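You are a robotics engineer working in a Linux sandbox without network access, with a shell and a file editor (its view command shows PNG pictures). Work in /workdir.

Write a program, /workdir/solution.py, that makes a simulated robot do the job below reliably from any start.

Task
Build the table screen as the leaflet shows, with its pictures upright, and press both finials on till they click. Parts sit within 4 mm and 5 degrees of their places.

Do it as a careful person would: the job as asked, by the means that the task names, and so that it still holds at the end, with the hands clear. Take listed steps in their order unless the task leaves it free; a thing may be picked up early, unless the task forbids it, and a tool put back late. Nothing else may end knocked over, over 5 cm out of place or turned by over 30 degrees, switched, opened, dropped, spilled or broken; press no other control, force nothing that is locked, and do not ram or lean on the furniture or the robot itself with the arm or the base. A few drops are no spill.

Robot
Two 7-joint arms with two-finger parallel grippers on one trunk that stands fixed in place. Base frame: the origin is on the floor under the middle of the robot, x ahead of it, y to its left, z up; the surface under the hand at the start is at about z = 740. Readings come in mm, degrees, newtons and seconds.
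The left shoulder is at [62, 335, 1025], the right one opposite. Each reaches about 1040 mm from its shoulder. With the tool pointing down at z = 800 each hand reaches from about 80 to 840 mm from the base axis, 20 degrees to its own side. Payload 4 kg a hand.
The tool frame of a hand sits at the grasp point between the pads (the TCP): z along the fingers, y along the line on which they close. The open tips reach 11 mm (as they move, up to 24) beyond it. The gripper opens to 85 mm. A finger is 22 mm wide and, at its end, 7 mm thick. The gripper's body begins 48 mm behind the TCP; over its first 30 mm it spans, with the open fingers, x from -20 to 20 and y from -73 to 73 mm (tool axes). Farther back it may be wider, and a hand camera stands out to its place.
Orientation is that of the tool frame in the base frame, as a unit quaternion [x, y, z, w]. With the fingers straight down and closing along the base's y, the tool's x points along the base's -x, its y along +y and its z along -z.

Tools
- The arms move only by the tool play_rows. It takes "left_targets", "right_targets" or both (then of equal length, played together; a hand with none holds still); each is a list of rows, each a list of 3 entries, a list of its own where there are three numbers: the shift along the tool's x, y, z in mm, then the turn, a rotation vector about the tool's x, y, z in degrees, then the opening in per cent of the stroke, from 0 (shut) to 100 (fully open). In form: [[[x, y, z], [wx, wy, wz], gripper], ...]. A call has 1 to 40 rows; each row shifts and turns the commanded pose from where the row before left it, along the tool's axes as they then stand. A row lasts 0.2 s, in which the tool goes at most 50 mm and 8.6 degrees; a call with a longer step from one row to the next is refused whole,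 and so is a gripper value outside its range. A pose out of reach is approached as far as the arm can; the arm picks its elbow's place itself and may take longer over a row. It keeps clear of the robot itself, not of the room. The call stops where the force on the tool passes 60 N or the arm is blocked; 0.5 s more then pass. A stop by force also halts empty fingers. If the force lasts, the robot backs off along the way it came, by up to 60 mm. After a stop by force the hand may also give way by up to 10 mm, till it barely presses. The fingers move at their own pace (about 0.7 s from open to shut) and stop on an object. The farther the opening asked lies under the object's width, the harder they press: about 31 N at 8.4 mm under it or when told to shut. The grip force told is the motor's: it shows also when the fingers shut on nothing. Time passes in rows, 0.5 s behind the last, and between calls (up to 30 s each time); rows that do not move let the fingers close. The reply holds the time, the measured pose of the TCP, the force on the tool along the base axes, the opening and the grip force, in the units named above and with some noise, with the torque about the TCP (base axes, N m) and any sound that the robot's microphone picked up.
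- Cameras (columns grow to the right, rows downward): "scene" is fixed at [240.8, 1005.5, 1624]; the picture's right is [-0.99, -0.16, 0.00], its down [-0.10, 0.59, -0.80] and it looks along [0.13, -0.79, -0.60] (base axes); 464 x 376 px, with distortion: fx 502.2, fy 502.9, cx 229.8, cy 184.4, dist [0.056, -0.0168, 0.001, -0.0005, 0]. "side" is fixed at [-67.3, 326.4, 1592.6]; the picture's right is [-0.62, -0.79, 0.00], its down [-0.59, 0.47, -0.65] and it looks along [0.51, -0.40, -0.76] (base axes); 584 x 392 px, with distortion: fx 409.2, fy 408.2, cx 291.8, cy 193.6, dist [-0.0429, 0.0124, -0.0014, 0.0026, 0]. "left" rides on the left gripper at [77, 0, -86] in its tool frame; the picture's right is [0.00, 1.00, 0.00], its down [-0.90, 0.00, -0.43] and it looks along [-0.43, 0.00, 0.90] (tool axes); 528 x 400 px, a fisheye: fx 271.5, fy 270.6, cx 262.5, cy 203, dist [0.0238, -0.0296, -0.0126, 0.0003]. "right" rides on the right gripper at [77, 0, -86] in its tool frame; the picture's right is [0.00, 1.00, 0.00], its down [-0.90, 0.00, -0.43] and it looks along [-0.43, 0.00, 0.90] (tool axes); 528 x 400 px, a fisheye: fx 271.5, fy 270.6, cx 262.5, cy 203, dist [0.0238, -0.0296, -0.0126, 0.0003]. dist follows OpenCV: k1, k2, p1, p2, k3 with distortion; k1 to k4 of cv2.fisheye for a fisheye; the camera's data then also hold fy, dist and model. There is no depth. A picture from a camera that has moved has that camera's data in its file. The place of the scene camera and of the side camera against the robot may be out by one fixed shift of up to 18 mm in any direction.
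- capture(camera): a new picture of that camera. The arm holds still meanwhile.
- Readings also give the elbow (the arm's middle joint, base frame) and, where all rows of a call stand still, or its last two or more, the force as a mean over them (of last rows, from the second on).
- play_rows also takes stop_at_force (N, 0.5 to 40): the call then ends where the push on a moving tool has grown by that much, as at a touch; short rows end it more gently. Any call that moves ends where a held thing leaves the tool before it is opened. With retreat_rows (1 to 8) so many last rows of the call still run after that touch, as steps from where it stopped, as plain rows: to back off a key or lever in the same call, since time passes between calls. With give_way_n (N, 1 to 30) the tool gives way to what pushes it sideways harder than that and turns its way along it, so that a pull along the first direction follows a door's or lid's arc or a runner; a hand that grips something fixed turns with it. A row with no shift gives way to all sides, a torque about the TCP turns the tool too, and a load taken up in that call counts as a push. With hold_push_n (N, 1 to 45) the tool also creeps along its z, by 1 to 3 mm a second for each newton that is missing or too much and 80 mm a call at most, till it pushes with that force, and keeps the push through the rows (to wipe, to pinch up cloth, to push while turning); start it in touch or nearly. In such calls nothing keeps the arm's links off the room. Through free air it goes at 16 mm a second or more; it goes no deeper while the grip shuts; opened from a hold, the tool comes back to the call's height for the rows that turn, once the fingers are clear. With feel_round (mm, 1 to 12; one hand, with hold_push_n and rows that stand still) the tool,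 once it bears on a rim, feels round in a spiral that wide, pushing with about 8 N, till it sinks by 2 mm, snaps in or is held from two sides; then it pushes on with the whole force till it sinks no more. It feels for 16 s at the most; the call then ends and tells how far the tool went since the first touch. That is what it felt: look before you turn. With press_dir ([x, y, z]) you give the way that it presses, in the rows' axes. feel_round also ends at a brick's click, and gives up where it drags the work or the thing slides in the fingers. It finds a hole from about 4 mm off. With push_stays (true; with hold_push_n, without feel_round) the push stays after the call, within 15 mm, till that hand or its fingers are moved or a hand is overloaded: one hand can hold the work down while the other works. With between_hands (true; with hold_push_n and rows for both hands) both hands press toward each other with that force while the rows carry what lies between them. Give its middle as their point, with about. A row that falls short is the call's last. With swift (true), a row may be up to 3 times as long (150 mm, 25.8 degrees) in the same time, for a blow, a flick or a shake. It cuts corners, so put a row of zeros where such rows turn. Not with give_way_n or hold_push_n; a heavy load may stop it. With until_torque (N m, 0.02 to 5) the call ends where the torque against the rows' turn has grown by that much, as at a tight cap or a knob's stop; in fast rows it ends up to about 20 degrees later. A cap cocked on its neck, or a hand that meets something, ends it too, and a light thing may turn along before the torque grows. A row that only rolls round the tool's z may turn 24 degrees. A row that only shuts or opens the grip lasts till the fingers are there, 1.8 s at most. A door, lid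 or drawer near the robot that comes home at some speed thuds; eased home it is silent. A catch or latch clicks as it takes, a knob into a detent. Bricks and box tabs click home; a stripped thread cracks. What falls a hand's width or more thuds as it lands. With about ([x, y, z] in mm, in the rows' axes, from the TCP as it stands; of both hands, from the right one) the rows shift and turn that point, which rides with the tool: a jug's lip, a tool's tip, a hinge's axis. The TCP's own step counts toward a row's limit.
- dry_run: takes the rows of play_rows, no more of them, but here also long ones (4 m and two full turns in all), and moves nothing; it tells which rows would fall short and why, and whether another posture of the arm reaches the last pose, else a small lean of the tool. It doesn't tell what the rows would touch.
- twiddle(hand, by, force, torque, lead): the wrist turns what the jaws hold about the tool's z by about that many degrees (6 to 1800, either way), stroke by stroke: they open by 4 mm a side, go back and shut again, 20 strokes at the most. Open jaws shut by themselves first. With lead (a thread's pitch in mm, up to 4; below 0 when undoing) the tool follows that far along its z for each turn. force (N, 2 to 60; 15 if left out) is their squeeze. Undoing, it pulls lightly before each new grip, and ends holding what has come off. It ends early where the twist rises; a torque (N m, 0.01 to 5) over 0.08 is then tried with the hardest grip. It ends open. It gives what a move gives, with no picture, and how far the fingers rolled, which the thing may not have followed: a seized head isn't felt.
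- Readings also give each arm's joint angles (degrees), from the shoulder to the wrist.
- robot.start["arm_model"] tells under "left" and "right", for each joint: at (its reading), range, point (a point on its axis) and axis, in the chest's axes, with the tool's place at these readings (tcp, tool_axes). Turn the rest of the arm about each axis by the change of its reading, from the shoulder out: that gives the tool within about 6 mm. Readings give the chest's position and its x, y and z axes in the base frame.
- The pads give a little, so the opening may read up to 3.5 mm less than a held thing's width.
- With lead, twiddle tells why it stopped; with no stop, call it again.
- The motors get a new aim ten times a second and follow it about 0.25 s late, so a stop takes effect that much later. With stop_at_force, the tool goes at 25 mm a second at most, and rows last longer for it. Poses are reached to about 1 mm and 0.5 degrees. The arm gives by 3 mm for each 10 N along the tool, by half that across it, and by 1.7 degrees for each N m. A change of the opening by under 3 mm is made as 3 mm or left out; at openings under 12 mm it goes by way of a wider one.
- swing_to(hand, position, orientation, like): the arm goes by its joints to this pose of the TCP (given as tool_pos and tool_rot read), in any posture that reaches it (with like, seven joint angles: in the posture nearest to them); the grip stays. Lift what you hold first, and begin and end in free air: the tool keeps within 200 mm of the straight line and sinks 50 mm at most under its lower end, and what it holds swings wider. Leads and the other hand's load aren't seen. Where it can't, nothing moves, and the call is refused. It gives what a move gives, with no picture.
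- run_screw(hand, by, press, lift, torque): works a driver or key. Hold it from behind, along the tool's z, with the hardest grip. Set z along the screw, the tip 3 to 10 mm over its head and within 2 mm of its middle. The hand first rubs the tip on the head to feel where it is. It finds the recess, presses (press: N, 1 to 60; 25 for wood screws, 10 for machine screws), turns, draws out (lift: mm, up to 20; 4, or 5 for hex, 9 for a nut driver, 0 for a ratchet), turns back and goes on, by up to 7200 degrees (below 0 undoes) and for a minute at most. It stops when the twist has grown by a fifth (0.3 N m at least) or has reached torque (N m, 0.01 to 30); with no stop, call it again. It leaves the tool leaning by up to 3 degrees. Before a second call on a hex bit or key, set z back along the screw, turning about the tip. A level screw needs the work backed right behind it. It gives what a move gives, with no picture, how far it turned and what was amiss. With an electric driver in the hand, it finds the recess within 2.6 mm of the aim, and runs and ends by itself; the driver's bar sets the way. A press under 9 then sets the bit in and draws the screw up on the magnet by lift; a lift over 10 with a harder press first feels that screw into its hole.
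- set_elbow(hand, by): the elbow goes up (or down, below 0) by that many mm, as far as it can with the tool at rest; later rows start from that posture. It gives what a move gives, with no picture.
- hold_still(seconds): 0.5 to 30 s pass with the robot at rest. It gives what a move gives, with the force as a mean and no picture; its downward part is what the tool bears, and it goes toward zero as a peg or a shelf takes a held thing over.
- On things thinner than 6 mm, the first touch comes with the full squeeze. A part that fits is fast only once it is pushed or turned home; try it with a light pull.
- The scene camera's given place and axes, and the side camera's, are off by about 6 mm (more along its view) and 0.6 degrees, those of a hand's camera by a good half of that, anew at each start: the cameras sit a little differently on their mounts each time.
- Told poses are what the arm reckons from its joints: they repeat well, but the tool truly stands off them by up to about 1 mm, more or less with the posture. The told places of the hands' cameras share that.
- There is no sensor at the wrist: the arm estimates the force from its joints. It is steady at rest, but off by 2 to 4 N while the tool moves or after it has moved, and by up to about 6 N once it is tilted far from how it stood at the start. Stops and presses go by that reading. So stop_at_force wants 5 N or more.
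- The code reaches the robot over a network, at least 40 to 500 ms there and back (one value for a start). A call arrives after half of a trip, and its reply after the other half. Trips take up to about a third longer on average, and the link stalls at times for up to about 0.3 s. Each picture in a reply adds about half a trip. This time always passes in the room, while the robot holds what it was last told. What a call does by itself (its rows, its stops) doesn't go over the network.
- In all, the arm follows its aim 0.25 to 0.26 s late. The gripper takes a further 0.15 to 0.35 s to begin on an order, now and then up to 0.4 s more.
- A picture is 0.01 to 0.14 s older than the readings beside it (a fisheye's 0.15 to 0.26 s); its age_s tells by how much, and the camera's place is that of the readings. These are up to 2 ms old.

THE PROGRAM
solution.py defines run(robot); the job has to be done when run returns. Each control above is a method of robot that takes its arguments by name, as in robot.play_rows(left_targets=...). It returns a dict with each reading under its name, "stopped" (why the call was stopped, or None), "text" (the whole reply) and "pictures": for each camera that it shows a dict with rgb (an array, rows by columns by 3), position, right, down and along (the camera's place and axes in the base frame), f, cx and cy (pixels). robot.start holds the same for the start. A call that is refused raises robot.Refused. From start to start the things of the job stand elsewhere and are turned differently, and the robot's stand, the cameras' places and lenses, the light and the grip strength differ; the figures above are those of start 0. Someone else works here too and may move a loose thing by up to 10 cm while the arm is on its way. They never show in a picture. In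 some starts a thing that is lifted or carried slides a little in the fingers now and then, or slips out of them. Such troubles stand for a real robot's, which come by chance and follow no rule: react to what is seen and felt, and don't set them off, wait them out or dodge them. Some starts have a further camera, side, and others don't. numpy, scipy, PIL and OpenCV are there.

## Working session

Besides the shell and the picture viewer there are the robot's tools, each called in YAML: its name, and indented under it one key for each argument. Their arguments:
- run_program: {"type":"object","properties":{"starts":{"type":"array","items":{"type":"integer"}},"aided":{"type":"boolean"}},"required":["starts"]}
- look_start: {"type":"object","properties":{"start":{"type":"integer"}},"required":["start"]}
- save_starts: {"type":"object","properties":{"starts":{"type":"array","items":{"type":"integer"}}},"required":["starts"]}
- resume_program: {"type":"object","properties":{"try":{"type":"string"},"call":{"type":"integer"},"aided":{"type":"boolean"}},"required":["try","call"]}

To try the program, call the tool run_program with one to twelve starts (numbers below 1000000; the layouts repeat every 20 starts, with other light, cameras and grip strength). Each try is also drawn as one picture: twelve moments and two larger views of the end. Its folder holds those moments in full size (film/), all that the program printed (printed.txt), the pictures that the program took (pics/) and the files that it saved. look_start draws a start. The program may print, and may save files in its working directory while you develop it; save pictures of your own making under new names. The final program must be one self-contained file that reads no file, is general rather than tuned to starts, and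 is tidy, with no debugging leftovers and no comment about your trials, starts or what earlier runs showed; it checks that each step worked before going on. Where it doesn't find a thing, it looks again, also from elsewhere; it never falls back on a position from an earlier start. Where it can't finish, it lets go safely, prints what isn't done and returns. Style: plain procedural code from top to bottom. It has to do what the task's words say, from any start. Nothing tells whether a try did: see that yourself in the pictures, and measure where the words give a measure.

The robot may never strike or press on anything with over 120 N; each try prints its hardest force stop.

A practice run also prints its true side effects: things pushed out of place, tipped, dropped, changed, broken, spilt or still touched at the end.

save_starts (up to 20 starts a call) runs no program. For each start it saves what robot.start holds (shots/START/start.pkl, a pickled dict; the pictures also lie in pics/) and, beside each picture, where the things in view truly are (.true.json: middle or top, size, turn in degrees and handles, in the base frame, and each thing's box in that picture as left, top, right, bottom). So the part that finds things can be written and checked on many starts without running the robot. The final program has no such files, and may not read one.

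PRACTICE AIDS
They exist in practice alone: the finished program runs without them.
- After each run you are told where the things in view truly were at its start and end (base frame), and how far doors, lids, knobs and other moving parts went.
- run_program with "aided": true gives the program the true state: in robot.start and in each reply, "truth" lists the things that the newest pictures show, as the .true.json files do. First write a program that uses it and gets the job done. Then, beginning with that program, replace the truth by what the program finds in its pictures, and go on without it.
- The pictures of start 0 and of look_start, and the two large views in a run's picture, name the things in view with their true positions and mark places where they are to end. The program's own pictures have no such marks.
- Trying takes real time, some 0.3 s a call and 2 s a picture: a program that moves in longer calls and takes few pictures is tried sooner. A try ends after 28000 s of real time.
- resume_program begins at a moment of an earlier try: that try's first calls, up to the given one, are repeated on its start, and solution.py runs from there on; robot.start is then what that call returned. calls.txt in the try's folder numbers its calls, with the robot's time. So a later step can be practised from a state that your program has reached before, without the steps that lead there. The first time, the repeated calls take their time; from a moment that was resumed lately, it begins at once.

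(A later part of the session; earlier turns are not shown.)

```bash
cd /workdir; cat src/a_shapes.py src/b_vision.py
```

```text
"""Builds the table screen: base, braces, posts, narrow panel, middle rail, plum panel, top rail, finials.

Everything is found by fitting solid models to the hand cameras' pictures. One hand carries a part while
the other watches it from the side. Lengths are in mm, angles in degrees, poses are 4 x 4 matrices.
"""
from functools import lru_cache
from itertools import islice, product

import cv2
import numpy as np
from scipy.ndimage import distance_transform_edt
from scipy.spatial import ConvexHull
from scipy.spatial.transform import Rotation

TABLE = 740.0
BOARD = 9.0
HANDS = ("left", "right")
OTHER = {"left": "right", "right": "left"}
SIDE = {"left": 1, "right": -1}
UP = np.array([0.0, 0.0, 1.0])


# ---------------------------------------------------------------- poses

def shift(x=0.0, y=0.0, z=0.0):
    pose = np.eye(4)
    pose[:3, 3] = x, y, z
    return pose


def nudge(step):
    """The pose of a shift (first three numbers) and a rotation vector (last three)."""
    pose = shift(*step[:3])
    pose[:3, :3] = cv2.Rodrigues(np.radians(np.asarray(step[3:], float)))[0]
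    return pose


def turn(x=0.0, y=0.0, z=0.0):
    return nudge([0, 0, 0, x, y, z])


def inverse(pose):
    return np.linalg.inv(pose)


def carry(pose, points):
    return points @ pose[:3, :3].T + pose[:3, 3]


def frame(origin, along, towards):
    """The pose whose z runs along a direction and whose y points as nearly as it can towards another."""
    pose, z = shift(*origin), unit(np.asarray(along, float))
    x = unit(np.cross(towards, z))
    pose[:3, :3] = np.array([x, np.cross(z, x), z]).T
    return pose


def step_between(first, second):
    """Shift and rotation vector from one pose to another, in the first one's axes."""
    change = inverse(first) @ second
    return np.r_[change[:3, 3], Rotation.from_matrix(change[:3, :3]).as_rotvec(degrees=True)]


def gap(first, second):
    """Distance and angle between two poses."""
    step = step_between(first, second)
    return np.linalg.norm(step[:3]), np.linalg.norm(step[3:])


def heading(vector):
    return np.degrees(np.arctan2(vector[1], vector[0]))


def unit(vectors):
    return vectors / (np.linalg.norm(vectors, axis=-1, keepdims=True) + 1e-12)


# ---------------------------------------------------------------- shapes

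NOTHING, WOOD, PALE, BRASS, DARK, FELT, ENAMEL, PAPER, ROBOT = range(9)


def solid(corners, stuff):
    """A convex solid with its face planes and its edges."""
    corners = np.array(corners, float)
    hull = ConvexHull(corners)
    edges = set()
    for face, neighbours in enumerate(hull.neighbors):
        for across, neighbour in enumerate(neighbours):
            if hull.equations[face, :3] @ hull.equations[neighbour, :3] < 0.999:
                edges.add(tuple(sorted(np.delete(hull.simplices[face], across))))
    planes = np.unique(hull.equations.round(5), axis=0)
    return {"corners": corners, "planes": planes, "edges": sorted(edges), "stuff": stuff}


def box(xs, ys, zs, stuff):
    return solid([(x, y, z) for x in xs for y in ys for z in zs], stuff)


def about(middle, half):
    return middle - half, middle + half


def slab(outline, half, stuff):
    return solid([(x, y, z) for x, z in outline for y in (-half, half)], stuff)


def lathed(profile, stuff, x=0.0, sides=16):
    angles = np.arange(sides) * 2 * np.pi / sides
    return solid([(x + r * np.cos(a), r * np.sin(a), z) for r, z in profile for a in angles], stuff)


def shape(solids, spacing=4.0, shows=lambda x, y, z: True):
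    """A union of solids, with points along their edges, as far as these show well."""
    points, tangents = [], []
    for one in solids:
        for first, second in one["edges"]:
            start, run = one["corners"][first], one["corners"][second] - one["corners"][first]
            count = max(1, round(np.linalg.norm(run) / spacing))
            along = [point for point in start + np.outer(np.arange(0.5, count) / count, run) if shows(*point)]
            points += along
            tangents += [unit(run)] * len(along)
    corners = np.vstack([one["corners"] for one in solids])
    middle = (corners.min(0) + corners.max(0)) / 2
    return {"solids": solids, "points": np.array(points), "tangents": np.array(tangents), "corners": corners,
            "middle": middle, "half": corners.max(0) - middle, "radius": np.linalg.norm(corners - middle, axis=1).max()}


def mirrored(outline):
    return outline + [(-x, z) for x, z in outline]


def panel(height):
    return shape([box((-76, 76), (-3, 3), (0, height), BRASS),
                  box((-71.7, 71.7), (-3.05, 3.05), (3, height - 0.6), ENAMEL)])


def board(fittings):
    return shape([box((-120, 120), (-120, 120), (0, BOARD - 0.1), PALE),
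                  box((-115, 115), (-115, 115), (1, BOARD), FELT)] + fittings, 10.0)


SIDES = (-1, 1)
SHAPES = {
    "base": shape(
        [box((-65, 65), (-15, 15), (8, 32.8), WOOD)]
        + [box(about(80 * s, 16), (-62, 62), (0, 33), WOOD) for s in SIDES]
        + [box(about(80 * s, 6.3), (-6.3, 6.3), (32, 33.05), DARK) for s in SIDES]
        + [box(about(80 * s, 3.25), about(28.5 * t, 8.3), (32, 33.05), DARK) for s in SIDES for t in SIDES]),
    "brace": shape([
        slab([(-18, 0), (26, 0), (27, 8), (25.5, 13), (12, 20.5), (-18, 20.5)], 5, WOOD),
        slab([(-18, 20), (12.3, 20), (12, 33), (9.5, 37.5), (-2, 44), (-18, 44)], 5, WOOD),
        slab([(-18, 43), (-2, 43), (-2, 57), (-5, 61), (-15, 63), (-18, 60.5)], 5, WOOD),
        box((-8, 8), (-3, 3), (-13.7, 1), PALE)], 3.0),
    "post": shape([
        box((-10, 3), (-10, 10), (0, 160), WOOD), box((2, 10), (-10, -3.5), (0, 160), WOOD),
        box((2, 10), (3.5, 10), (0, 160), WOOD), box((-6, 6), (-6, 6), (-19.7, 0), PALE),
        lathed([(3, 159), (3, 181.5), (2.2, 182.5)], BRASS, -3, 12)]),
    "narrow panel": panel(40),
    "middle rail": shape([box((-68, 68), (-8, 8), (0.2, 13.8), WOOD), box((-76, 76), (-2.8, 2.8), (0.3, 13.7), PALE)]),
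    "plum panel": panel(104),
    "top rail": shape(
        [box((-103, 103), (-11, 11), (0, 12), WOOD), slab(mirrored([(49, 11), (45, 21)]), 5, WOOD),
         slab(mirrored([(29.5, 20.5), (19, 30)]), 5, WOOD), slab(mirrored([(10, 29.5), (1, 36)]), 5, WOOD)]
        + [lathed([(4.2, -0.05), (4.2, 12.05)], DARK, 83 * s, 12) for s in SIDES]),
    "finial": shape([lathed([(9, 0), (9, 12)], BRASS), lathed([(3.5, -0.05), (3.5, 1)], DARK),
                     lathed([(6.3, 12), (8.9, 16.5), (9.1, 19), (7.6, 22), (0.8, 29)], BRASS)], 2.0),
    "post board": board([box((-41, -5), (-108, 108), (5, 25), PALE), box((53, 86), (-70, 70), (5, 30), PALE)]),
    "panel board": board([box(about(x, 13.5), about(50 * s, 8), (5, 23), PALE) for x in (25, 95) for s in SIDES]),
    "leaflet": shape([slab([(-96.5, 0), (36, 265), (38, 264), (-94.5, 0)], 210, PAPER),
                      slab([(-90, 0), (20, 215), (96.5, 0)], 130, NOTHING)], 12.0),
    "table": shape([box((200, 1150), (-800, 900), (-30, 0), PALE)], 2000.0),
    "wall": shape([box((-300, 1150), (-30, 0), (0, 900), NOTHING)], 2000.0),
    "upper arm": shape([lathed([(60, 0), (80, 330), (80, 440), (45, 480)], ROBOT, sides=8)], 40.0),
    "forearm": shape([lathed([(60, 0), (52, 330)], ROBOT, sides=8)], 25.0),
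    "mast": shape([box((-70, 0), (-35, 35), (0, 900), ROBOT)], 40.0),
    "unseen things": shape([box((250, 900), (-700, 700), (0, 240), NOTHING)], 2000.0),
}

# Where the parts belong on the base, in the order of the leaflet, and where they wait on the boards.
SEATS = ([("brace", shift(80 * s, 28.5 * t, 33) @ turn(z=90 * t)) for s in SIDES for t in SIDES]
         + [("post", shift(80 * s, 0, 33) @ turn(z=90 + 90 * s)) for s in SIDES]
         + [("narrow panel", shift(z=33)), ("middle rail", shift(z=73)), ("plum panel", shift(z=87)),
            ("top rail", shift(z=193))] + [("finial", shift(83 * s, 0, 205)) for s in SIDES])
RACKS = {"post board": [("brace", shift(-23.3, y, 25)) for y in (93, 31, -31, -93)]
         + [("post", shift(69.5, y, 30) @ turn(z=180)) for y in (50, -50)],
         "panel board": [("narrow panel", shift(25, 0, 9) @ turn(z=90)), ("plum panel", shift(95, 0, 9) @ turn(z=90))]}

# How each kind of thing may lie about, and the turns that leave it looking the same.
RESTS = {"brace": [turn(x=90), turn(x=-90), turn(y=-90)],
         "post": [turn(y=90) @ turn(z=a) for a in (0, 90, 180, 270)],
         "narrow panel": [turn(x=90)], "plum panel": [turn(x=90)], "middle rail": [turn(), turn(x=90)],
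         "top rail": [turn(), turn(x=97)], "finial": [turn(y=89), turn()]}
HALF_TURNS = [turn(), turn(z=180)]
ALIKE = {"base": HALF_TURNS, "narrow panel": HALF_TURNS, "plum panel": HALF_TURNS, "top rail": HALF_TURNS,
         "middle rail": HALF_TURNS + [shift(z=14) @ turn(x=180), shift(z=14) @ turn(y=180)],
         "finial": [turn(z=a) for a in range(0, 360, 15)]}
# Turns about its middle after which a part looks nearly the same.
NEARLY_ALIKE = {"post": [turn(z=a) @ turn(x=b) for a in (0, 90, 180, 270) for b in (0, 180)],
                "narrow panel": [turn(), turn(y=180)], "plum panel": [turn(), turn(y=180)],
                "finial": [turn(), turn(x=180)]}


def tip_reach(width):
    """How far the fingertips stand beyond the TCP at this opening."""
    return np.sqrt(57.15 ** 2 - (width / 2 - 5) ** 2) - 32.6


@lru_cache(maxsize=None)
def hand_shape(width):
    """The gripper at this opening, with its camera and the wrist, in the tool frame. The pads come first."""
    half, tip = width / 2, tip_reach(width)
    pads = [box((-11, 11), (s * half, s * (half + 6.5)), (tip - 37.5, tip), ROBOT) for s in SIDES]
    backs = [box((-8, 8), (s * (half + 6), s * (half + 13.5)), (tip - 42, tip - 6), ROBOT) for s in SIDES]
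    links = [solid([(x * t, y * s, z) for t in SIDES for x, y, z in
                    [(14, half + 0.5, tip - 39), (14, half + 14, tip - 38), (15, half + 32, tip - 46),
                     (19, half + 33, tip - 58), (15, 67, tip - 88), (15, 62, -97), (20, 6, -83)]], ROBOT)
             for s in SIDES]
    body = [box((-20, 20), (-36, 36), (-103, -54), ROBOT), box((-55, -30), (-12, 12), (-123, -83), ROBOT),
            lathed([(38, -101), (38, -200), (48, -290), (48, -355)], ROBOT, sides=12),
            box((30, 80), (-47, 47), (-176, -138), ROBOT)]
    camera = slab([(89, -83), (99, -107), (76, -118), (36, -127), (36, -116), (65, -94)], 14, ROBOT)
    return shape(pads + backs + links + body + [camera], 6.0)


@lru_cache(maxsize=None)
def fingertip_shape(width):
    """The pads, with those edges alone that the hand's camera sees against the room."""
    half, tip = width / 2, tip_reach(width)
    rounded = mirrored([(11, tip - 37), (11, tip - 5), (10.3, tip - 2.5), (8.5, tip - 0.7), (6, tip)])
    return shape([solid([(x, s * y, z) for y in (half, half + 6.5) for x, z in rounded], ROBOT) for s in SIDES], 1.5,
                 lambda x, y, z: z > tip - 10 or (x < -10 and abs(y) < half + 1))


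def thing(kind, pose):
    return {"kind": kind, "shape": SHAPES[kind], "pose": pose}


def middle_of(item):
    return carry(item["pose"], item["shape"]["middle"])


def among(item, items):
    return any(item is one for one in items)


def likest(item, pose):
    """Of the poses in which the item would look as it does, the one nearest to the given pose."""
    return min((item["pose"] @ same for same in ALIKE.get(item["kind"], [turn()])), key=lambda one: gap(one, pose)[1])


def distance_to(item, points, limit=60.0):
    """The least distance of some points from an item, up to a limit; below zero inside, too small if anything."""
    form = item["shape"]
    local = (np.atleast_2d(points) - item["pose"][:3, 3]) @ item["pose"][:3, :3]
    outside = np.max([abs(local[:, i] - form["middle"][i]) - form["half"][i] for i in range(3)], axis=0)
    near = np.flatnonzero(outside < limit)
    for one in form["solids"] if len(near) else []:
        heights = (one["planes"][:, :3] @ local[near].T + one["planes"][:, 3:]).max(0)
        limit = min(limit, np.maximum(heights, outside[near]).min())
    return limit


def distance_between(first, second, limit=60.0):
    for one, other in ((first, second), (second, first)):
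        limit = distance_to(one, carry(other["pose"], other["shape"]["points"]), limit)
    return limit


def cast(origin, rays, items):
    """For each ray: the distance to the first item hit, its stuff there and its number in the list."""
    distance = np.full(len(rays), 1e9)
    stuff, owner = np.full(len(rays), NOTHING), np.full(len(rays), -1)
    for number, item in enumerate(items):
        start, ways = carry(inverse(item["pose"]), origin), rays @ item["pose"][:3, :3]
        towards = item["shape"]["middle"] - start
        near = np.flatnonzero(towards @ towards - (ways @ towards) ** 2 < item["shape"]["radius"] ** 2)
        for one in item["shape"]["solids"] if len(near) else []:
            slope = one["planes"][:, :3] @ ways[near].T + 1e-12
            crossing = -(one["planes"][:, :3] @ start + one["planes"][:, 3])[:, None] / slope
            enter = np.where(slope < 0, crossing, -1e9).max(0)
            leave = np.where(slope > 0, crossing, 1e9).min(0)
            hit = (enter < leave) & (enter > 25) & (enter < distance[near])
            distance[near[hit]], stuff[near[hit]], owner[near[hit]] = enter[hit], one["stuff"], number
    return distance, stuff, owner


# ---------------------------------------------------------------- pictures

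# Usual brightness, redness and yellowness of each stuff, in units of how much these vary.
LOOKS = np.array([[0, 0, 0], [-2.2, 4.5, 0], [0, 0, 0], [-0.8, -2.0, 4.0], [-5.5, 1.0, -1.5], [-1.7, 0, -1.8],
                  [-2.2, -3.5, -2.5], [0.3, 0, -1.8], [-4.5, 0, -2.0]])


def make_view(picture, hand, tool, width):
    axes = Rotation.from_matrix(np.array([picture["right"], picture["down"], picture["along"]]).T)
    told = shift(*picture["position"])
    told[:3, :3] = axes.as_matrix()
    rgb = np.asarray(picture["rgb"], np.float32)
    red, green, blue = np.log(cv2.GaussianBlur(rgb, (0, 0), 0.8) + 10).transpose(2, 0, 1)
    looks = np.dstack([(red + green + blue) / 3 / 0.4, (red - green - 0.6 * (green - blue)) / 0.1,
                       (green - blue) / 0.13])
    return {"hand": hand, "told": told, "pose": told, "rgb": rgb, "light": 255 * (rgb / 255) ** 2.2, "looks": looks, "width": width,
            "gripper": {"kind": "hand", "shape": hand_shape(round(width)), "pose": tool},
            "focus": np.array([picture["f"], picture["fy"]]), "centre": np.array([picture["cx"], picture["cy"]]),
            "lens": np.array(picture["dist"])}


def to_pixels(view, points):
    """Pixels of points given in the camera's own axes."""
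    across = np.hypot(points[..., 0], points[..., 1]) + 1e-9
    angle = np.minimum(np.arctan2(across, points[..., 2]), 1.25)
    bent = angle * np.polyval(np.r_[view["lens"][::-1], 1.0], angle ** 2)
    return points[..., :2] * (bent / across)[..., None] * view["focus"] + view["centre"]


def to_rays(view, pixels):
    angles = np.linspace(0, 1.25, 50)
    flat = (pixels - view["centre"]) / view["focus"]
    bent = angles * np.polyval(np.r_[view["lens"][::-1], 1.0], angles ** 2)
    angle = np.interp(np.linalg.norm(flat, axis=1), bent, angles)
    return np.c_[unit(flat) * np.sin(angle)[:, None], np.cos(angle)] @ view["pose"][:3, :3].T


def project(view, points):
    return to_pixels(view, carry(inverse(view["pose"]), points))


def in_picture(view, pixels):
    size = np.array(view["rgb"].shape[1::-1])
    return ((pixels > 4) & (pixels < size - 5)).all(-1) & (
        np.linalg.norm((pixels - view["centre"]) / view["focus"], axis=-1) < 0.93)


def sample(image, pixels):
    pixels = pixels.astype(np.float32)
    return cv2.remap(image, pixels[..., 0], pixels[..., 1], cv2.INTER_CUBIC, borderMode=cv2.BORDER_REPLICATE)


def outline(view, item, others):
    """The item's edge points that should show in this view, and the change of looks across each."""
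    form, eye = item["shape"], view["pose"][:3, 3]
    points = carry(item["pose"], form["points"])
    rays, far = unit(points - eye), np.linalg.norm(points - eye, axis=1)
    sideways = np.cross(rays, form["tangents"] @ item["pose"][:3, :3].T)
    chosen = np.flatnonzero((np.linalg.norm(sideways, axis=1) > 0.25) & in_picture(view, project(view, points)))
    rays, far, sideways = rays[chosen], far[chosen], unit(sideways[chosen])
    items = [item] + [one for one in others + [view["gripper"]] if one is not item and "view" not in item]
    offsets = np.array([-2.0, -0.25, 0.25, 2.0])[:, None, None] / view["focus"][0]
    distance, stuff, owner = (a.reshape(4, -1) for a in cast(eye, unit(rays + offsets * sideways).reshape(-1, 3), items))
    good = ((owner[1:3] == 0) & (abs(distance[1:3] - far) < 4)).any(0) & (distance[1:3] > far - 4).all(0)
    blurred = (stuff == ROBOT) & (owner != 0) & ((distance < far + 2) | (stuff != BRASS).all(0))
    good &= (stuff[0] == stuff[1]) & (stuff[2] == stuff[3]) & ~blurred.any(0)
    change = LOOKS[stuff[2]] - LOOKS[stuff[1]]
    good &= np.linalg.norm(change, axis=1) > 1
    chosen = chosen[good]
    return {"points": form["points"][chosen], "sideways": sideways[good] @ item["pose"][:3, :3],
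            "change": unit(change[good])}


def find_edges(view, edges, seen_as, reach):
    """Looks across each edge point for the expected change. Gives pixels, normals and which were found."""
    points = carry(seen_as, edges["points"])
    pixels = to_pixels(view, points)
    normals = unit(to_pixels(view, points + 0.2 * edges["sideways"] @ seen_as[:3, :3].T) - pixels)
    tangents = normals[:, ::-1] * [1, -1]
    steps = np.arange(-reach - 4, reach + 4.01, 0.5)
    lines = pixels[:, None] + steps[None, :, None] * normals[:, None]
    looks, rgb = (sum(sample(image, lines + side * tangents[:, None]) for side in (-1, 0, 1)) / 3
                  for image in (view["looks"], view["light"]))
    level = np.einsum("nsc,nc->ns", looks, edges["change"])
    rise = level[:, 10:-6] - level[:, 6:-10]
    best = (np.minimum(rise, 2.5 + 0.15 * rise) * (1 - 0.35 * (steps[8:-8] / (reach + 1)) ** 2)).argmax(1)
    rows = np.arange(len(best))
    found = rise[rows, best] > 0.55
    best = best + 8
    contrast = unit(rgb[rows, best + 4] - rgb[rows, best - 4])
    level = np.einsum("nsc,nc->ns", rgb, contrast)
    window = best[:, None] + np.arange(-4, 5)
    slope = level[rows[:, None], window + 2] - level[rows[:, None], window - 2]
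    peak = slope[:, 1:-1].argmax(1) + 1
    before, top, after = (slope[rows, peak + k] for k in (-1, 0, 1))
    fraction = np.clip(0.5 * (after - before) / np.maximum(2 * top - before - after, 1e-3), -0.5, 0.5)
    offset = steps[best] + 0.5 * (peak - 4 + fraction)
    return pixels + offset[:, None] * normals, normals, found, offset


def adjust(pairs, seen_as, spread, reaches, start=None):
    """Finds the numbers for which the edges of all (view, outline) pairs meet those in the pictures.

    seen_as(numbers) gives each pair's pose in its camera; spread tells how far each number may be from zero.
    Also gives, for each pair, how many edge points are met and how many there are."""
    numbers = np.zeros(len(spread)) if start is None else start.copy()
    used = [i for i, (_, edges) in enumerate(pairs) if len(edges["points"])]
    for reach in reaches:
        poses = np.array(seen_as(numbers))
        slopes = np.array([np.array(seen_as(numbers + 1e-3 * e)) - poses for e in np.eye(len(spread))]) / 1e-3
        matrix, errors = [np.zeros((0, len(spread)))], [np.zeros(0)]
        for i in used:
            view, edges = pairs[i]
            _, normals, found, offset = find_edges(view, edges, poses[i], reach)
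            points = carry(poses[i], edges["points"])
            pixels = to_pixels(view, points)
            pull = np.stack([((to_pixels(view, points + 0.01 * e) - pixels) * normals).sum(1) / 0.01
                             for e in np.eye(3)], axis=1)
            lever = pull[:, :, None] * np.c_[edges["points"], np.ones(len(points))][:, None, :]
            matrix.append((lever.reshape(-1, 12) @ slopes[:, i, :3].reshape(-1, 12).T)[found])
            errors.append(offset[found])
        matrix, errors = np.vstack(matrix), np.concatenate(errors)
        change = np.zeros(len(spread))
        for scale in np.maximum(reach * np.array([0.8, 0.5, 0.3, 0.25]), 0.5):
            weights = 1 / (1 + ((errors - matrix @ change) / scale) ** 2) / max(1.0, scale) ** 2
            change = np.linalg.solve((matrix.T * weights) @ matrix + np.diag(1 / spread ** 2),
                                     (matrix.T * weights) @ errors - numbers / spread ** 2)
        numbers = numbers + change
    poses, tally = seen_as(numbers), np.zeros((len(pairs), 2))
    for i in used:
        _, _, found, offset = find_edges(*pairs[i], poses[i], 2)
        tally[i] = (found * np.clip(2 - abs(offset) / 0.7, 0, 1)).sum(), len(found)
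    return numbers, tally


def fit(views, items, others, freedoms, rounds=((9, 6, 4), (3, 2, 2))):
    """Moves items and cameras till the items' edges meet the pictures; gives the share met for each item.

    A freedom is (members, pivot, spread): the members move together about the pivot's axes, or each about
    its own if there is none. An item with a view of its own is looked for in that view alone."""
    members = views + items
    first = [member["pose"] for member in members]
    moves = [[k for k, freedom in enumerate(freedoms) if among(member, freedom[0])] for member in members]
    pivots = [None if pivot is None else (pivot, inverse(pivot)) for _, pivot, _ in freedoms]
    spread = np.maximum(np.concatenate([freedom[2] for freedom in freedoms]), 1e-3)
    links = [(v, len(views) + i) for v, view in enumerate(views) for i, item in enumerate(items)
             if item.get("view", view) is view]

    def poses_for(numbers):
        steps, poses = [nudge(step) for step in numbers.reshape(-1, 6)], []
        for pose, chosen in zip(first, moves):
            for k in chosen:
                pose = pose @ steps[k] if pivots[k] is None else pivots[k][0] @ steps[k] @ pivots[k][1] @ pose
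            poses.append(pose)
        return np.array(poses)

    def seen_as(numbers):
        poses = poses_for(numbers)
        return inverse(poses[[v for v, _ in links]]) @ poses[[i for _, i in links]]

    numbers, present = None, [item for item in items if "view" not in item]
    present += [other for other in others if not among(other, items)]
    for reaches in rounds:
        pairs = [(members[v], outline(members[v], members[i], present)) for v, i in links]
        numbers, tally = adjust(pairs, seen_as, spread, reaches, numbers)
        for member, pose in zip(members, poses_for(numbers)):
            member["pose"] = pose
    owners = np.array([i for _, i in links]) - len(views)
    return [tally[owners == i, 0].sum() / (tally[owners == i, 1].sum() + 8) for i in range(len(items))]
```

```bash
cd /workdir; cat src/c_motion.py src/d_finding.py
```

```text
# ---------------------------------------------------------------- the arms

DOWN = turn(y=180)
PARKING = (430, 480, 1100), (400, 350, 1100), (300, 380, 1050), (330, 620, 1100), (520, 330, 1180), (500, 200, 1180)
arms = {}
scene = []
sounds = []


class Trouble(Exception):
    """A step did not work out; it may be tried again."""


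def tool_at(x, y, z, yaw=0.0, lean=0.0):
    """A tool that points down, turned by yaw, then leant towards its camera's side."""
    return shift(x, y, z) @ turn(z=yaw) @ turn(y=lean) @ DOWN


def wrist_at(tool):
    return tool[:3, 3] - 310 * tool[:3, 2]


def set_up_arms(start):
    chest = shift(*start["chest position"])
    chest[:3, :3] = np.array(start["chest axes"]).T
    for hand in HANDS:
        model = start["arm_model"][hand]
        tool = shift(*model["tcp"])
        tool[:3, :3] = np.array(model["tool_axes"]).T
        arms[hand] = {"zero": np.array(model["at"]), "range": np.array(model["range"]), "tool": chest @ tool,
                      "points": carry(chest, np.array(model["point"])),
                      "axes": unit(np.array(model["axis"]) @ chest[:3, :3].T),
                      "opening": 85.0, "held": None, "grip": None,
                      "lens": np.eye(4), "bias": np.zeros(3), "offset": None}
    take_readings(start)
    for hand, arm in arms.items():
        arm["aim"] = arm["pose"]
        view = make_view(start["pictures"][hand], hand, arm["pose"], arm["width"])
        arm["fingers"] = inverse(view["told"]) @ arm["pose"]


def take_readings(reply):
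    for hand, arm in arms.items():
        arm["pose"] = shift(*reply[hand + "_tool_pos"])
        arm["pose"][:3, :3] = Rotation.from_quat(reply[hand + "_tool_rot"]).as_matrix()
        arm["joints"] = np.array(reply[hand + "_joint angles"])
        arm["width"] = float(np.clip(reply[hand + "_gripper_width"], 0, 86))
        arm["force"] = np.array(reply[hand + "_ft_force"])
    return reply


def where(hand):
    """The pose of the hand as its camera sees the world."""
    return shift(*-arms[hand]["bias"]) @ arms[hand]["pose"]


def aimed(hand):
    return shift(*-arms[hand]["bias"]) @ arms[hand]["aim"]


def forward(hand, joints):
    """The tool's pose at these joint angles, and a point on and the direction of each joint's axis."""
    arm = arms[hand]
    rotation, offset, points, axes = np.eye(3), np.zeros(3), [], []
    for point, axis, angle in zip(arm["points"], arm["axes"], np.radians(joints - arm["zero"])):
        points.append(rotation @ point + offset)
        axes.append(rotation @ axis)
        rotation = rotation @ cv2.Rodrigues(axis * angle)[0]
        offset = points[-1] - rotation @ point
    tool = shift(*offset)
    tool[:3, :3] = rotation
    return tool @ arm["tool"], np.array(points), np.array(axes)


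def solve(hand, pose, joints):
    """Joint angles for a pose near the given ones, with the third joint as it is; None if there are none."""
    joints, free = np.array(joints, float), [0, 1, 3, 4, 5, 6]
    for _ in range(25):
        tool, points, axes = forward(hand, joints)
        spin = Rotation.from_matrix(pose[:3, :3] @ tool[:3, :3].T).as_rotvec()
        error = np.r_[wrist_at(pose) - wrist_at(tool), 100 * spin]
        if np.linalg.norm(error) < 0.5:
            return (joints + 180) % 360 - 180
        slopes = np.c_[np.cross(axes, wrist_at(tool) - points), 100 * axes][free].T
        change = np.degrees(np.linalg.solve(slopes.T @ slopes + 20 * np.eye(6), slopes.T @ error))
        joints[free] += change * min(1.0, 40 / abs(change).max())
    return None


def limbs(hand, joints):
    _, points, axes = forward(hand, joints)
    return [thing("upper arm", frame(points[1], points[3] - points[1], axes[3])),
            thing("forearm", frame(points[3], points[5] - points[3], axes[3]))]


def slack(hand, joints):
    """The least angle between a joint and one of its stops."""
    low, high = arms[hand]["range"].T
    return min(*(joints - low), *(high - joints))


def comfortable(hand, joints, others, margin=7.0):
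    """Clear of the joints' stops, of singular postures and of others, with the elbow high."""
    if joints is None or min(slack(hand, joints), joints[3] - 10, abs(joints[5])) < margin:
        return False
    upper, fore = limbs(hand, joints)
    rise = upper["pose"][:3, 2]
    return rise[2] > 0.15 and rise[0] > -0.15 and min(clearance(upper, others), clearance(fore, others)) > 8 + margin


def postures(hand, poses, others):
    """Comfortable joint angles for the first of some poses from which the rest can be reached as well."""
    arm = arms[hand]
    wrist = wrist_at(poses[0]) - arm["points"][1]
    if not 245 < np.linalg.norm(wrist) < 725 or any(
            np.linalg.norm((wrist_at(pose) - arms[OTHER[hand]]["points"][1])[:2]) < 270 for pose in poses):
        return
    for swivel in (0, -25, 25, -50, 50, -75, 75):
        seed = np.array([heading(wrist) * arm["axes"][0, 2], 30, swivel, 90, 0, 60, 0])
        joints = solve(hand, poses[0], seed)
        if joints is None:
            continue
        flipped = (joints + [0, 0, 0, 0, 180, -2 * joints[5], 180] + 180) % 360 - 180
        for choice in sorted((joints, flipped), key=lambda angles: abs(angles[4])):
            if abs(choice[4]) < 135 and comfortable(hand, choice, others) and all(
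                    comfortable(hand, later, others) and abs(later - choice).max() < 70
                    for later in (solve(hand, pose, choice) for pose in poses[1:])):
                yield choice


def strain(hand, poses, others):
    """How awkward it is for the arm to go through these poses; infinite if it cannot."""
    joints = next(postures(hand, poses, others), None)
    if joints is None:
        return np.inf
    crossing = max(0, -SIDE[hand] * wrist_at(poses[0])[1] - 100)
    return abs(joints[2]) / 25 + max(0, abs(joints[4]) - 80) / 8 + max(0, 20 - slack(hand, joints)) / 6 + crossing / 60


def reachable(hand, poses, others):
    return strain(hand, poses, others) < np.inf


def hand_at(pose, width):
    return {"kind": "hand", "shape": hand_shape(round(width)), "pose": pose}


def things_about(*without):
    return [item for item in scene if not among(item, without)]


def arm_parts(hand):
    return limbs(hand, arms[hand]["joints"]) + [hand_at(where(hand), arms[hand]["width"])]


def obstacles(hand):
    """What this hand may run into: the things about, and the other arm with its load."""
    return things_about(arms[hand]["held"]) + arm_parts(OTHER[hand])


def clearance(item, others):
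    """The least distance between an item and others; the other hand and the leaflet count as nearer."""
    least, middle = 45.0, middle_of(item)
    for other in others:
        if np.linalg.norm(middle_of(other) - middle) < other["shape"]["radius"] + item["shape"]["radius"] + least:
            caution = 10 if other["kind"] in ("hand", "leaflet") else 0
            least = distance_between(other, item, least + caution) - caution
    return least


def clearance_along(hand, poses, others):
    """The least distance of the hand, with its load, from others at any of these poses."""
    arm, least = arms[hand], 60.0
    for pose in poses:
        least = min(least, clearance(hand_at(pose, arm["width"]), others))
        if arm["held"]:
            least = min(least, clearance(dict(arm["held"], pose=pose @ arm["grip"]), others))
        if least < -5:
            break
    return least


def line(first, second, count):
    """Poses from after the first one up to the second."""
    step = step_between(first, second)
    return [first @ nudge(step * (i + 1) / count) for i in range(count)]


def after_move(hand, reply):
    arm = arms[hand]
    take_readings(reply)
    sounds.extend(line for line in reply["text"].splitlines() if line.startswith("heard"))
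    distance, angle = gap(arm["aim"], arm["pose"])
    if reply["stopped"] or distance > 4 + np.linalg.norm(arm["force"]) or angle > 3:
        arm["aim"] = arm["pose"]
    item = arm["held"]
    if item:
        item["pose"] = where(hand) @ arm["grip"]
        if arm["width"] < 1.5:
            arm["held"], scene[:] = None, things_about(item)
            raise Trouble(f"the {item['kind']} slipped out of the {hand} hand")
    return reply


def clicked():
    return any("snap" in sound or "click" in sound for sound in sounds[-1:])


def move(robot, hand, goal, pace=30.0, **options):
    """Goes straight to a pose, by at most pace mm a row. Gives the last reply.

    The robot keeps one decimal of each row, so every row makes up for what the ones before have lost."""
    arm, start = arms[hand], arms[hand]["aim"]
    goal = shift(*arm["bias"]) @ goal
    distance, angle = gap(start, goal)
    poses = line(start, goal, int(max(distance / pace, angle / 6)) + 1)
    for first in range(0, len(poses), 40):
        rows = []
        for pose in poses[first:first + 40]:
            step = step_between(arm["aim"], pose).round(1)
            arm["aim"] = arm["aim"] @ nudge(step)
            rows.append([step[:3].tolist(), step[3:].tolist(), min(100.0, arm["opening"] / 0.85)])
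        reply = after_move(hand, robot.play_rows(**{hand + "_targets": rows}, **options))
        if reply["stopped"]:
            if "row's line" in reply["stopped"]:
                arm["aim"] = min(line(start, goal, 200), key=lambda pose: gap(pose, arm["pose"])[0])
            break
    return reply


def go(robot, hand, goal, pace=30.0, **options):
    """A straight move that has to arrive."""
    if max(gap(aimed(hand), goal)) < 0.05:
        return
    reply = move(robot, hand, goal, pace, **options)
    if not reply["stopped"] and 3 < gap(where(hand), goal)[0] < 30:
        reply = move(robot, hand, goal, 3, **options)
    if gap(where(hand), goal)[0] > 5:
        raise Trouble(f"the {hand} hand did not arrive: {reply['stopped'] or 'out of reach'}")


def set_opening(robot, hand, opening):
    arms[hand]["opening"] = opening
    row = [[0, 0, 0], [0, 0, 0], min(100.0, opening / 0.85)]
    return after_move(hand, robot.play_rows(**{hand + "_targets": [row]}))


def joint_path(first, second):
    return np.linspace(first, second, int(abs(second - first).max() / 5) + 3)


def strays(hand, first, second):
    """Whether the tool would leave the straight line too far on a swing between these joint angles."""
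    points = np.array([forward(hand, joints)[0][:3, 3] for joints in joint_path(first, second)])
    straight = np.linspace(points[0], points[-1], 20)
    aside = np.linalg.norm(points[:, None] - straight, axis=2).min(1).max()
    return aside > 150 or points[:, 2].min() < straight[:, 2].min() - 30


def swing(robot, hand, first, second, goal):
    """Goes by the joints; in halves if the tool would stray or the robot refuses so wide a swing."""
    arm, target = arms[hand], shift(*arms[hand]["bias"]) @ goal
    try:
        reply = not strays(hand, first, second) and robot.swing_to(
            hand=hand, position=target[:3, 3].tolist(), like=second.tolist(),
            orientation=Rotation.from_matrix(target[:3, :3]).as_quat().tolist())
    except robot.Refused:
        if abs(second - first).max() < 40:
            raise
        reply = None
    if not reply:
        halfway = (first + second) / 2
        swing(robot, hand, first, halfway, forward(hand, halfway)[0])
        swing(robot, hand, halfway, second, goal)
        return
    arm["aim"] = target
    after_move(hand, reply)
    if gap(arm["pose"], target)[0] > 8:
        raise Trouble(f"the {hand} arm's swing ended early: {reply['stopped']}")


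def swing_is_clear(hand, first, second, others):
    steps = joint_path(first, second)[1:-1]
    steps = steps[np.argsort(np.arange(len(steps)) % 5, kind="stable")]
    sags = (0, -15) if arms[hand]["held"] else (0,)
    return all(clearance_along(hand, [shift(z=sag) @ forward(hand, joints)[0] for sag in sags], others) > 18
               and all(clearance(limb, others) > 8 for limb in limbs(hand, joints)) for joints in steps)


def slide(hand, joints, first, second, others, margin):
    """The joint angles after a straight move between two poses, or None if the way is not free."""
    poses = line(first, second, int(gap(first, second)[0] / 25) + 1)
    for pose in poses:
        before, joints = joints, solve(hand, pose, joints)
        if joints is None or abs(joints - before).max() > 40 or slack(hand, joints) < 2:
            return None
    return joints if clearance_along(hand, poses, others) >= margin else None


def climb(hand, pose, joints, heights, others, margin):
    """The pose and the joint angles at each height; they stay as they are where the way up ends."""
    free = True
    for height in heights:
        higher = shift(z=height - pose[2, 3]) @ pose
        if free and height > pose[2, 3]:
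            angles = slide(hand, joints, pose, higher, others, margin)
            free = angles is not None
            pose, joints = (higher, angles) if free else (pose, joints)
        yield pose, joints


def ways_to(hand, goal, then):
    """Clear ways to a pose, one for each final posture that suits the poses to follow: back along the
    fingers if need be, up no higher than needed, a swing, down."""
    arm, others = arms[hand], obstacles(hand)
    rooms = np.array([clearance_along(hand, [pose], others) - 2 for pose in (aimed(hand), goal)])
    wanted = [goal] if arms[OTHER[hand]]["held"] else [goal, *then]
    if rooms[1] < 0 or clearance_along(hand, wanted, arm_parts(OTHER[hand])) < 15:
        return
    ends = sorted(postures(hand, [goal, *then], others),
                  key=lambda joints: abs(joints - arm["joints"]).sum() + 1.5 * abs(joints[2]) + abs(joints[4]))[:4]
    for margin, back, end in product((15, 4), (0, 60, 120), ends):
        start, margins = aimed(hand) @ shift(z=-back), np.minimum(margin, rooms)
        joints = slide(hand, arm["joints"], aimed(hand), start, others, margins[0]) if back else arm["joints"]
        heights = np.arange(min(start[2, 3], goal[2, 3]), 1250, 35) if joints is not None else []
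        for (top, first), (above, second) in zip(climb(hand, start, joints, heights, others, margins[0]),
                                                 climb(hand, goal, end, heights, others, margins[1])):
            if comfortable(hand, second, others, 3) and swing_is_clear(hand, first, second, others):
                yield start, top, first, second, above
                break


def is_close_by(hand, goal, then):
    """Whether a short straight move leads to a pose, in a posture that suits the poses to follow."""
    distance, angle = gap(aimed(hand), goal)
    others = obstacles(hand)
    joints = slide(hand, arms[hand]["joints"], aimed(hand), goal, others, 12) if distance < 80 and angle < 30 else None
    return joints is not None and all(comfortable(hand, solve(hand, pose, joints), others) for pose in (goal, *then))


def travel(robot, hand, goal, then=()):
    """Goes to a pose if there is a clear way. Tells whether it went."""
    if is_close_by(hand, goal, then):
< truncated lines 345-515 >
...nd(carry(turn(z=yaw), points)[:, :2] / cell).astype(int) + half).T
            score = 0.0
            for level in np.unique(levels):
                kernel = np.zeros((2 * half + 1,) * 2, np.float32)
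                np.add.at(kernel, (rows, columns), weights * (levels == level))
                score = score + cv2.filter2D(evidence(level), -1, kernel, borderType=cv2.BORDER_CONSTANT)
            row, column = np.unravel_index(score.argmax(), score.shape)
            peaks.append((score.max(), shift(xs[column], ys[row], TABLE) @ turn(z=yaw) @ pose))
    return [laid_down(kind, pose) for pose in best_distinct(kind, [peak for peak in peaks if peak[0] > 0.15], count)]


def best_distinct(kind, peaks, count):
    """Of some (score, pose), the poses with the best scores that are not much alike."""
    peaks, chosen = sorted(peaks, key=lambda peak: -peak[0]), []
    for score, pose in peaks:
        item = thing(kind, pose)
        if score > 0.6 * peaks[0][0] and len(chosen) < count and all(
                np.any(np.array(gap(likest(item, other), other)) > (30, 25)) for other in chosen):
            chosen.append(pose)
    return chosen


def skin(kind):
    """Points spread evenly over a part's coloured faces, from its middle, and the axis along which each one faces."""
    form, points, normals = SHAPES[kind], [], []
    span = np.arange(-20, 21) * np.sqrt(form["half"] @ np.roll(form["half"], 1) / 25)
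    for normal in np.vstack([np.eye(3), -np.eye(3)]):
        eye, across = form["middle"] + 1e5 * normal, frame(form["middle"], normal, np.roll(normal, 1))
        rays = unit(carry(across, grid(span, span, 0).reshape(-1, 3)) - eye)
        distance, stuff, _ = cast(eye, rays, [thing(kind, np.eye(4))])
        points += list((eye + rays * distance[:, None])[coloured(kind, stuff)] - form["middle"])
        normals += [normal] * (len(points) - len(normals))
    return np.array(points), np.array(normals)


def search_freely(kind, views, area, count):
    """The same as search for a part that may stand or lean anyhow: poses drawn by chance are improved step by step."""
    images = [(view, free * (like - 0.45)) for view, like, free in unexplained(kind, views)]
    points, normals = skin(kind)

    def gain(spots, facing=None):
        total = -1.0 * (spots[..., 2] < TABLE - 2)
        for view, image in images:
            pixels, towards = project(view, spots), (view["pose"][:3, 3] - spots) / 200
            size = 1 if facing is None else np.maximum(0, (facing * unit(towards)).sum(-1)) / (towards ** 2).sum(-1)
            total += size * in_picture(view, pixels) * sample(image, pixels)
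        return total

    spots = chance.uniform(*np.array([*area, (TABLE, TABLE + 220)]).T, (600, 600, 3))
    spots = spots.reshape(-1, 3)[np.argsort(-gain(spots).ravel())[:50]]
    turns = np.tile(np.eye(3), (len(spots), 1, 1))
    for spread in np.geomspace(1, 0.03, 16):
        steps = chance.normal(size=(len(spots), 40, 6)) * spread * np.minimum(1, np.arange(40))[:, None]
        spots = spots[:, None] + steps[..., :3] * SHAPES[kind]["radius"] / 4
        turns = turns[:, None] @ Rotation.from_rotvec(1.5 * steps[..., 3:].reshape(-1, 3)).as_matrix().reshape(-1, 40, 3, 3)
        across = turns.reshape(-1, 3, 3).transpose(0, 2, 1)
        gains = gain(points @ across + spots.reshape(-1, 1, 3), normals @ across).sum(1).reshape(-1, 40)
        gains, spots, turns = (values[np.arange(len(gains)), gains.argmax(1)] for values in (gains, spots, turns))
    poses = [frame(spot, axes[:, 2], axes[:, 1]) @ shift(*-SHAPES[kind]["middle"]) for spot, axes in zip(spots, turns)]
    return best_distinct(kind, zip(gains, poses), count)


def laid_down(kind, pose):
    """A pose on the table, or on a board if the thing's middle is over one."""
    middle = np.r_[carry(pose, SHAPES[kind]["middle"])[:2], TABLE + 1]
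    on_board = kind in RESTS and any(distance_to(item, middle) < 0 for item in scene if item["kind"] in RACKS)
    return shift(z=BOARD * on_board) @ pose


def looseness(item, may_tilt=True):
    """A pivot in the item's middle and how far the item may be from its supposed pose."""
    if not may_tilt:
        return shift(*middle_of(item)), ON_TABLE
    pivot = item["pose"] @ shift(*item["shape"]["middle"])
    return pivot, np.array([3, 3, 3, 8, 8, 0] if item["kind"] == "finial" else [4, 4, 4, 3, 6, 6.0])


def nearest_views(views, point, count=5):
    seeing = [view for view in views if in_picture(view, project(view, point))]
    return sorted(seeing, key=lambda view: np.linalg.norm(view["pose"][:3, 3] - point))[:count]


def tilts_to_try(kind, views, pose):
    """Whether a thing is fitted as level as it is supposed to be, free to tilt, or both."""
    if kind not in RESTS or len(views) == 1:
        return [False]
    rests = any(np.allclose(abs(pose[2, :3]), abs(rest[2, :3]), atol=0.002) for rest in RESTS[kind] + [turn()])
    return [False, True] if rests else [True]


def best_match(kind, views, guesses, riders=()):
    """Fits a thing, with the parts that ride on it, from each guess. Gives the best, or None if it is poor.

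    A part is taken to have tilted or risen from its guess only if that fits clearly better."""
    best, best_share = None, MATCH if kind in RESTS or kind == "base" else 0.25
    for pose, may_tilt in ((pose, tilt) for pose in guesses for tilt in tilts_to_try(kind, views, pose)):
        item = thing(kind, pose)
        items = [item] + [thing(part, pose @ seat) for part, seat in riders]
        near = nearest_views(views, middle_of(item))
        if near:
            shares = fit(near, items, scene, [(items, *looseness(item, may_tilt))])
            item["share"] = (shares[0] + np.mean(shares[1:] or shares)) / 2 - 0.07 * may_tilt
            if kind == "finial" and abs(item["pose"][2, 2]) < 0.95:
                item["pose"] = frame(item["pose"][:3, 3], item["pose"][:3, 2], np.cross(UP, item["pose"][:3, 2]))
            if kind == "middle rail" and abs(item["pose"][2, 2]) < 0.7:
                item["share"] -= 0.08
            if item["share"] > best_share and not any(
                    distance_to(other, middle_of(item)) < 0 for other in scene if other["kind"] in ("base", *RESTS)):
                best, best_share = item, item["share"]
    return best


def best_of(views, item, guesses, freedom):
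    """Fits a part from each guess and leaves it at the best; poses near the first guess are favoured.
    Gives the share met."""
    results, middle = [], shift(*item["shape"]["middle"])
    for pose in guesses:
        item["pose"] = pose
        share = fit(views, [item], scene + [view["gripper"] for view in views], [([item], *freedom)], ((8, 5, 3), (3, 2)))[0]
        distance, angle = gap(guesses[0] @ middle, item["pose"] @ middle)
        results.append((share - min(0.1, 0.004 * distance) - min(0.18, 0.01 * angle), share, item["pose"]))
    _, share, item["pose"] = max(results, key=lambda result: result[0])
    return share


def fingertips(views):
    return [{"shape": fingertip_shape(view["width"]), "pose": view["gripper"]["pose"], "view": view} for view in views]


def find_fingertips(views):
    """A first idea of how a camera sits on its hand: the shift at which the dark fingertips stand out best."""
    view, arm = views[0], arms[views[0]["hand"]]
    edges = outline(view, fingertips(views)[0], [])
    brightness = np.max([one["looks"][..., 0] for one in views], axis=0)
    shifts = np.array(list(product(range(-14, 15), range(-14, 15), range(-20, 21, 2))), float)
    first, second = (sample(brightness, to_pixels(view, carry(arm["fingers"], edges["points"] + side * edges["sideways"])
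                                                  - shifts[:, None])) for side in (-0.7, 0.7))
    arm["lens"] = shift(*shifts[np.clip((second - first) * edges["change"][:, 0], -3, 3).sum(1).argmax()])
    arm["fingers"] = inverse(arm["lens"]) @ arm["fingers"]
    for view in views:
        corrected(view)


def calibrate(views):
    """Finds how each camera truly sits on its hand, from the fingertips and from things seen from several sides."""
    marks, tips = [item for item in scene if item["kind"] in ("base", *RACKS)], fingertips(views)
    freedoms = [([item], None, ON_TABLE + [0, 0, 1, 0, 0, 0]) for item in marks]
    freedoms += [([view], None, [0.4, 0.4, 0.4, 0.04, 0.04, 0.04]) for view in views]
    for hand in HANDS:
        freedoms += [([view for view in views if view["hand"] == hand], None, [4, 4, 4, 0.5, 0.5, 0.5])]
        freedoms += [([tip for tip in tips if tip["view"]["hand"] == hand], None, [0.2, 0.2, 0.2, 0, 0, 0])]
    freedoms += [([tip], None, [0.2, 0.2, 0.2, 0, 0, 0]) for tip in tips]
    fit(views, marks + tips, scene, freedoms, ((14, 9, 6, 4), (4, 3, 2), (2, 2)))
    for hand, arm in arms.items():
        own = [tip for tip in tips if tip["view"]["hand"] == hand]
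        arm["lens"] = nudge(np.mean([step_between(tip["view"]["told"], tip["view"]["pose"]) for tip in own], axis=0))
        arm["fingers"] = nudge(np.mean([step_between(tip["view"]["pose"], tip["pose"]) for tip in own], axis=0))
    for view in views:
        corrected(view)
    for item in marks:
        item["pose"][2, 3] = TABLE


def of_kind(kind):
    return [item for item in scene if item["kind"] == kind]


def the_base():
    return of_kind("base")[0]


def holder():
    return next((hand for hand in HANDS if arms[hand]["held"]), None)


def seated():
    return [item for item in scene if "seat" in item]


def set_base(pose):
    """Stands the base level on the table, with its parts in their seats."""
    the_base()["pose"] = shift(*pose[:2, 3], TABLE) @ turn(z=heading(pose[:3, 0]))
    for part in seated():
        part["pose"] = the_base()["pose"] @ part["seat"]


def find_base(views, area):
    """Finds the base anew, with the parts that are on it. Tells whether it could."""
    old, parts = the_base(), seated()
    before = scene[:]
    scene[:] = things_about(old, *parts)
    guesses = [likest(thing("base", pose), old["pose"]) for pose in search("base", views, area, 2)]
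    found = best_match("base", views, [old["pose"]] + guesses + [pose @ turn(z=180) for pose in guesses if parts],
                       [(part["kind"], part["seat"]) for part in parts])
    scene[:] = before
    if found:
        set_base(found["pose"])
    return found is not None


def sits_in(views, item, seat):
    """Whether the pictures show this part home in its seat; if so it counts as seated from now on."""
    place = the_base()["pose"] @ seat
    share = best_of(views, item, [shift(z=up) @ place for up in range(0, 50, 7)], (place, [0.2, 0.2, 3, 0.05, 1.5, 0.1]))
    step, least = step_between(place, item["pose"]), SURE_MATCH if item["kind"] in ("middle rail", "plum panel") else MATCH
    if share < least or not -6 < step[2] < 3 or np.linalg.norm(step[:2]) > 3 or np.linalg.norm(step[3:5]) > 4:
        return False
    item["seat"], item["pose"] = seat, place
    return True


def find_loose(kind, views, guesses, area):
    """The best fit of a loose part: as guessed, resting somewhere in the area or, failing that, in any pose there."""
    found = best_match(kind, views, guesses + search(kind, views, area, 5))
    if found and found["share"] > CLOSE_MATCH:
        return found
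    leaning = best_match(kind, views, search_freely(kind, views, area, 10))
    return max(filter(None, (found, leaning)), key=lambda item: item["share"], default=None)


def number_missing(kind):
    return sum(part == kind for part, _ in SEATS) - len(of_kind(kind))


def find_parts(views, places):
    """Adds the loose parts to the scene: first those that are in their supposed (kind, pose), then the others."""
    kinds = "post", "plum panel", "narrow panel", "brace", "top rail", "middle rail", "finial"
    guesses = {kind: [pose for part, pose in places if part == kind] for kind in kinds}
    for kind in kinds:
        for pose in guesses[kind]:
            item = number_missing(kind) and best_match(kind, views, [pose])
            if item and item["share"] > SURE_MATCH:
                scene.append(item)
    for kind in kinds:
        for _ in range(number_missing(kind)):
            item = find_loose(kind, views, guesses[kind], WHOLE_TABLE)
            if item:
                scene.append(item)


def survey(robot, lean=0):
    """Looks the table over with the free hands and finds all things anew; with a part in hand, the base alone."""
    wall, views = of_kind("wall")[0], []
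    for hand in HANDS:
        if where(hand)[2, 3] < 1030 or arms[hand]["held"]:
            park(robot, hand)
    unseen = thing("unseen things", shift(z=TABLE))
    scene.append(unseen)
    try:
        for hand, side in SIDE.items():
            if arms[hand]["held"]:
                continue
            set_opening(robot, hand, 85.0)
            for x, y, yaw in ((470, 130, 0), (470, 430, 0), (520, 110, 180), (520, 420, 180)):
                y = max(side * y, wall["pose"][1, 3] + 170)
                poses = [tool_at(x + lean, y, 1060, yaw + side * (lean + extra)) for extra in (0, 25, 50)]
                reach(robot, hand, next((pose for pose in poses if reachable(hand, [pose], scene)), poses[0]))
                views += look(robot, hand)
    finally:
        scene[:] = things_about(unseen)
    if holder() is None:
        recognise(views)
    elif not find_base(views, WHOLE_TABLE):
        raise Trouble("the base is not to be seen")


def recognise(views):
    old = scene[:]
    first_time = not of_kind("base")
    scene[:] = [item for item in old if item["kind"] in ("table", "wall", "mast", "base") or "seat" in item]
    if first_time:
        for hand in HANDS:
            find_fingertips([view for view in views if view["hand"] == hand])
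        scene.extend(thing("base", pose) for pose in search("base", views, WHOLE_TABLE, 1))
        calibrate(views)
    if not of_kind("base") or not find_base(views, WHOLE_TABLE):
        scene[:] = old
        raise Trouble("the base is not to be seen")
    slots = []
    for kind in ("leaflet", *RACKS):
        riders = [rider for rider in RACKS.get(kind, ()) if any(
            item["kind"] == rider[0] and "seat" not in item for item in old) or first_time]
        guesses = [item["pose"] for item in old if item["kind"] == kind] + search(kind, views, WHOLE_TABLE, 5)
        item = best_match(kind, views, guesses, riders)
        if item:
            scene.append(item)
            slots += [(part, item["pose"] @ slot) for part, slot in RACKS.get(kind, ())]
    slots += [(item["kind"], item["pose"]) for item in old if item["kind"] in RESTS and "seat" not in item]
    if first_time:
        calibrate(views)
    else:
        kind, seat = SEATS[len(seated())]
        item = thing(kind, the_base()["pose"] @ seat)
        if (kind != "finial" or clicked()) and sits_in(nearest_views(views, middle_of(item)), item, seat):
            scene.append(item)
        else:
            slots.append((kind, the_base()["pose"] @ seat))
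    find_parts(views, slots)
```

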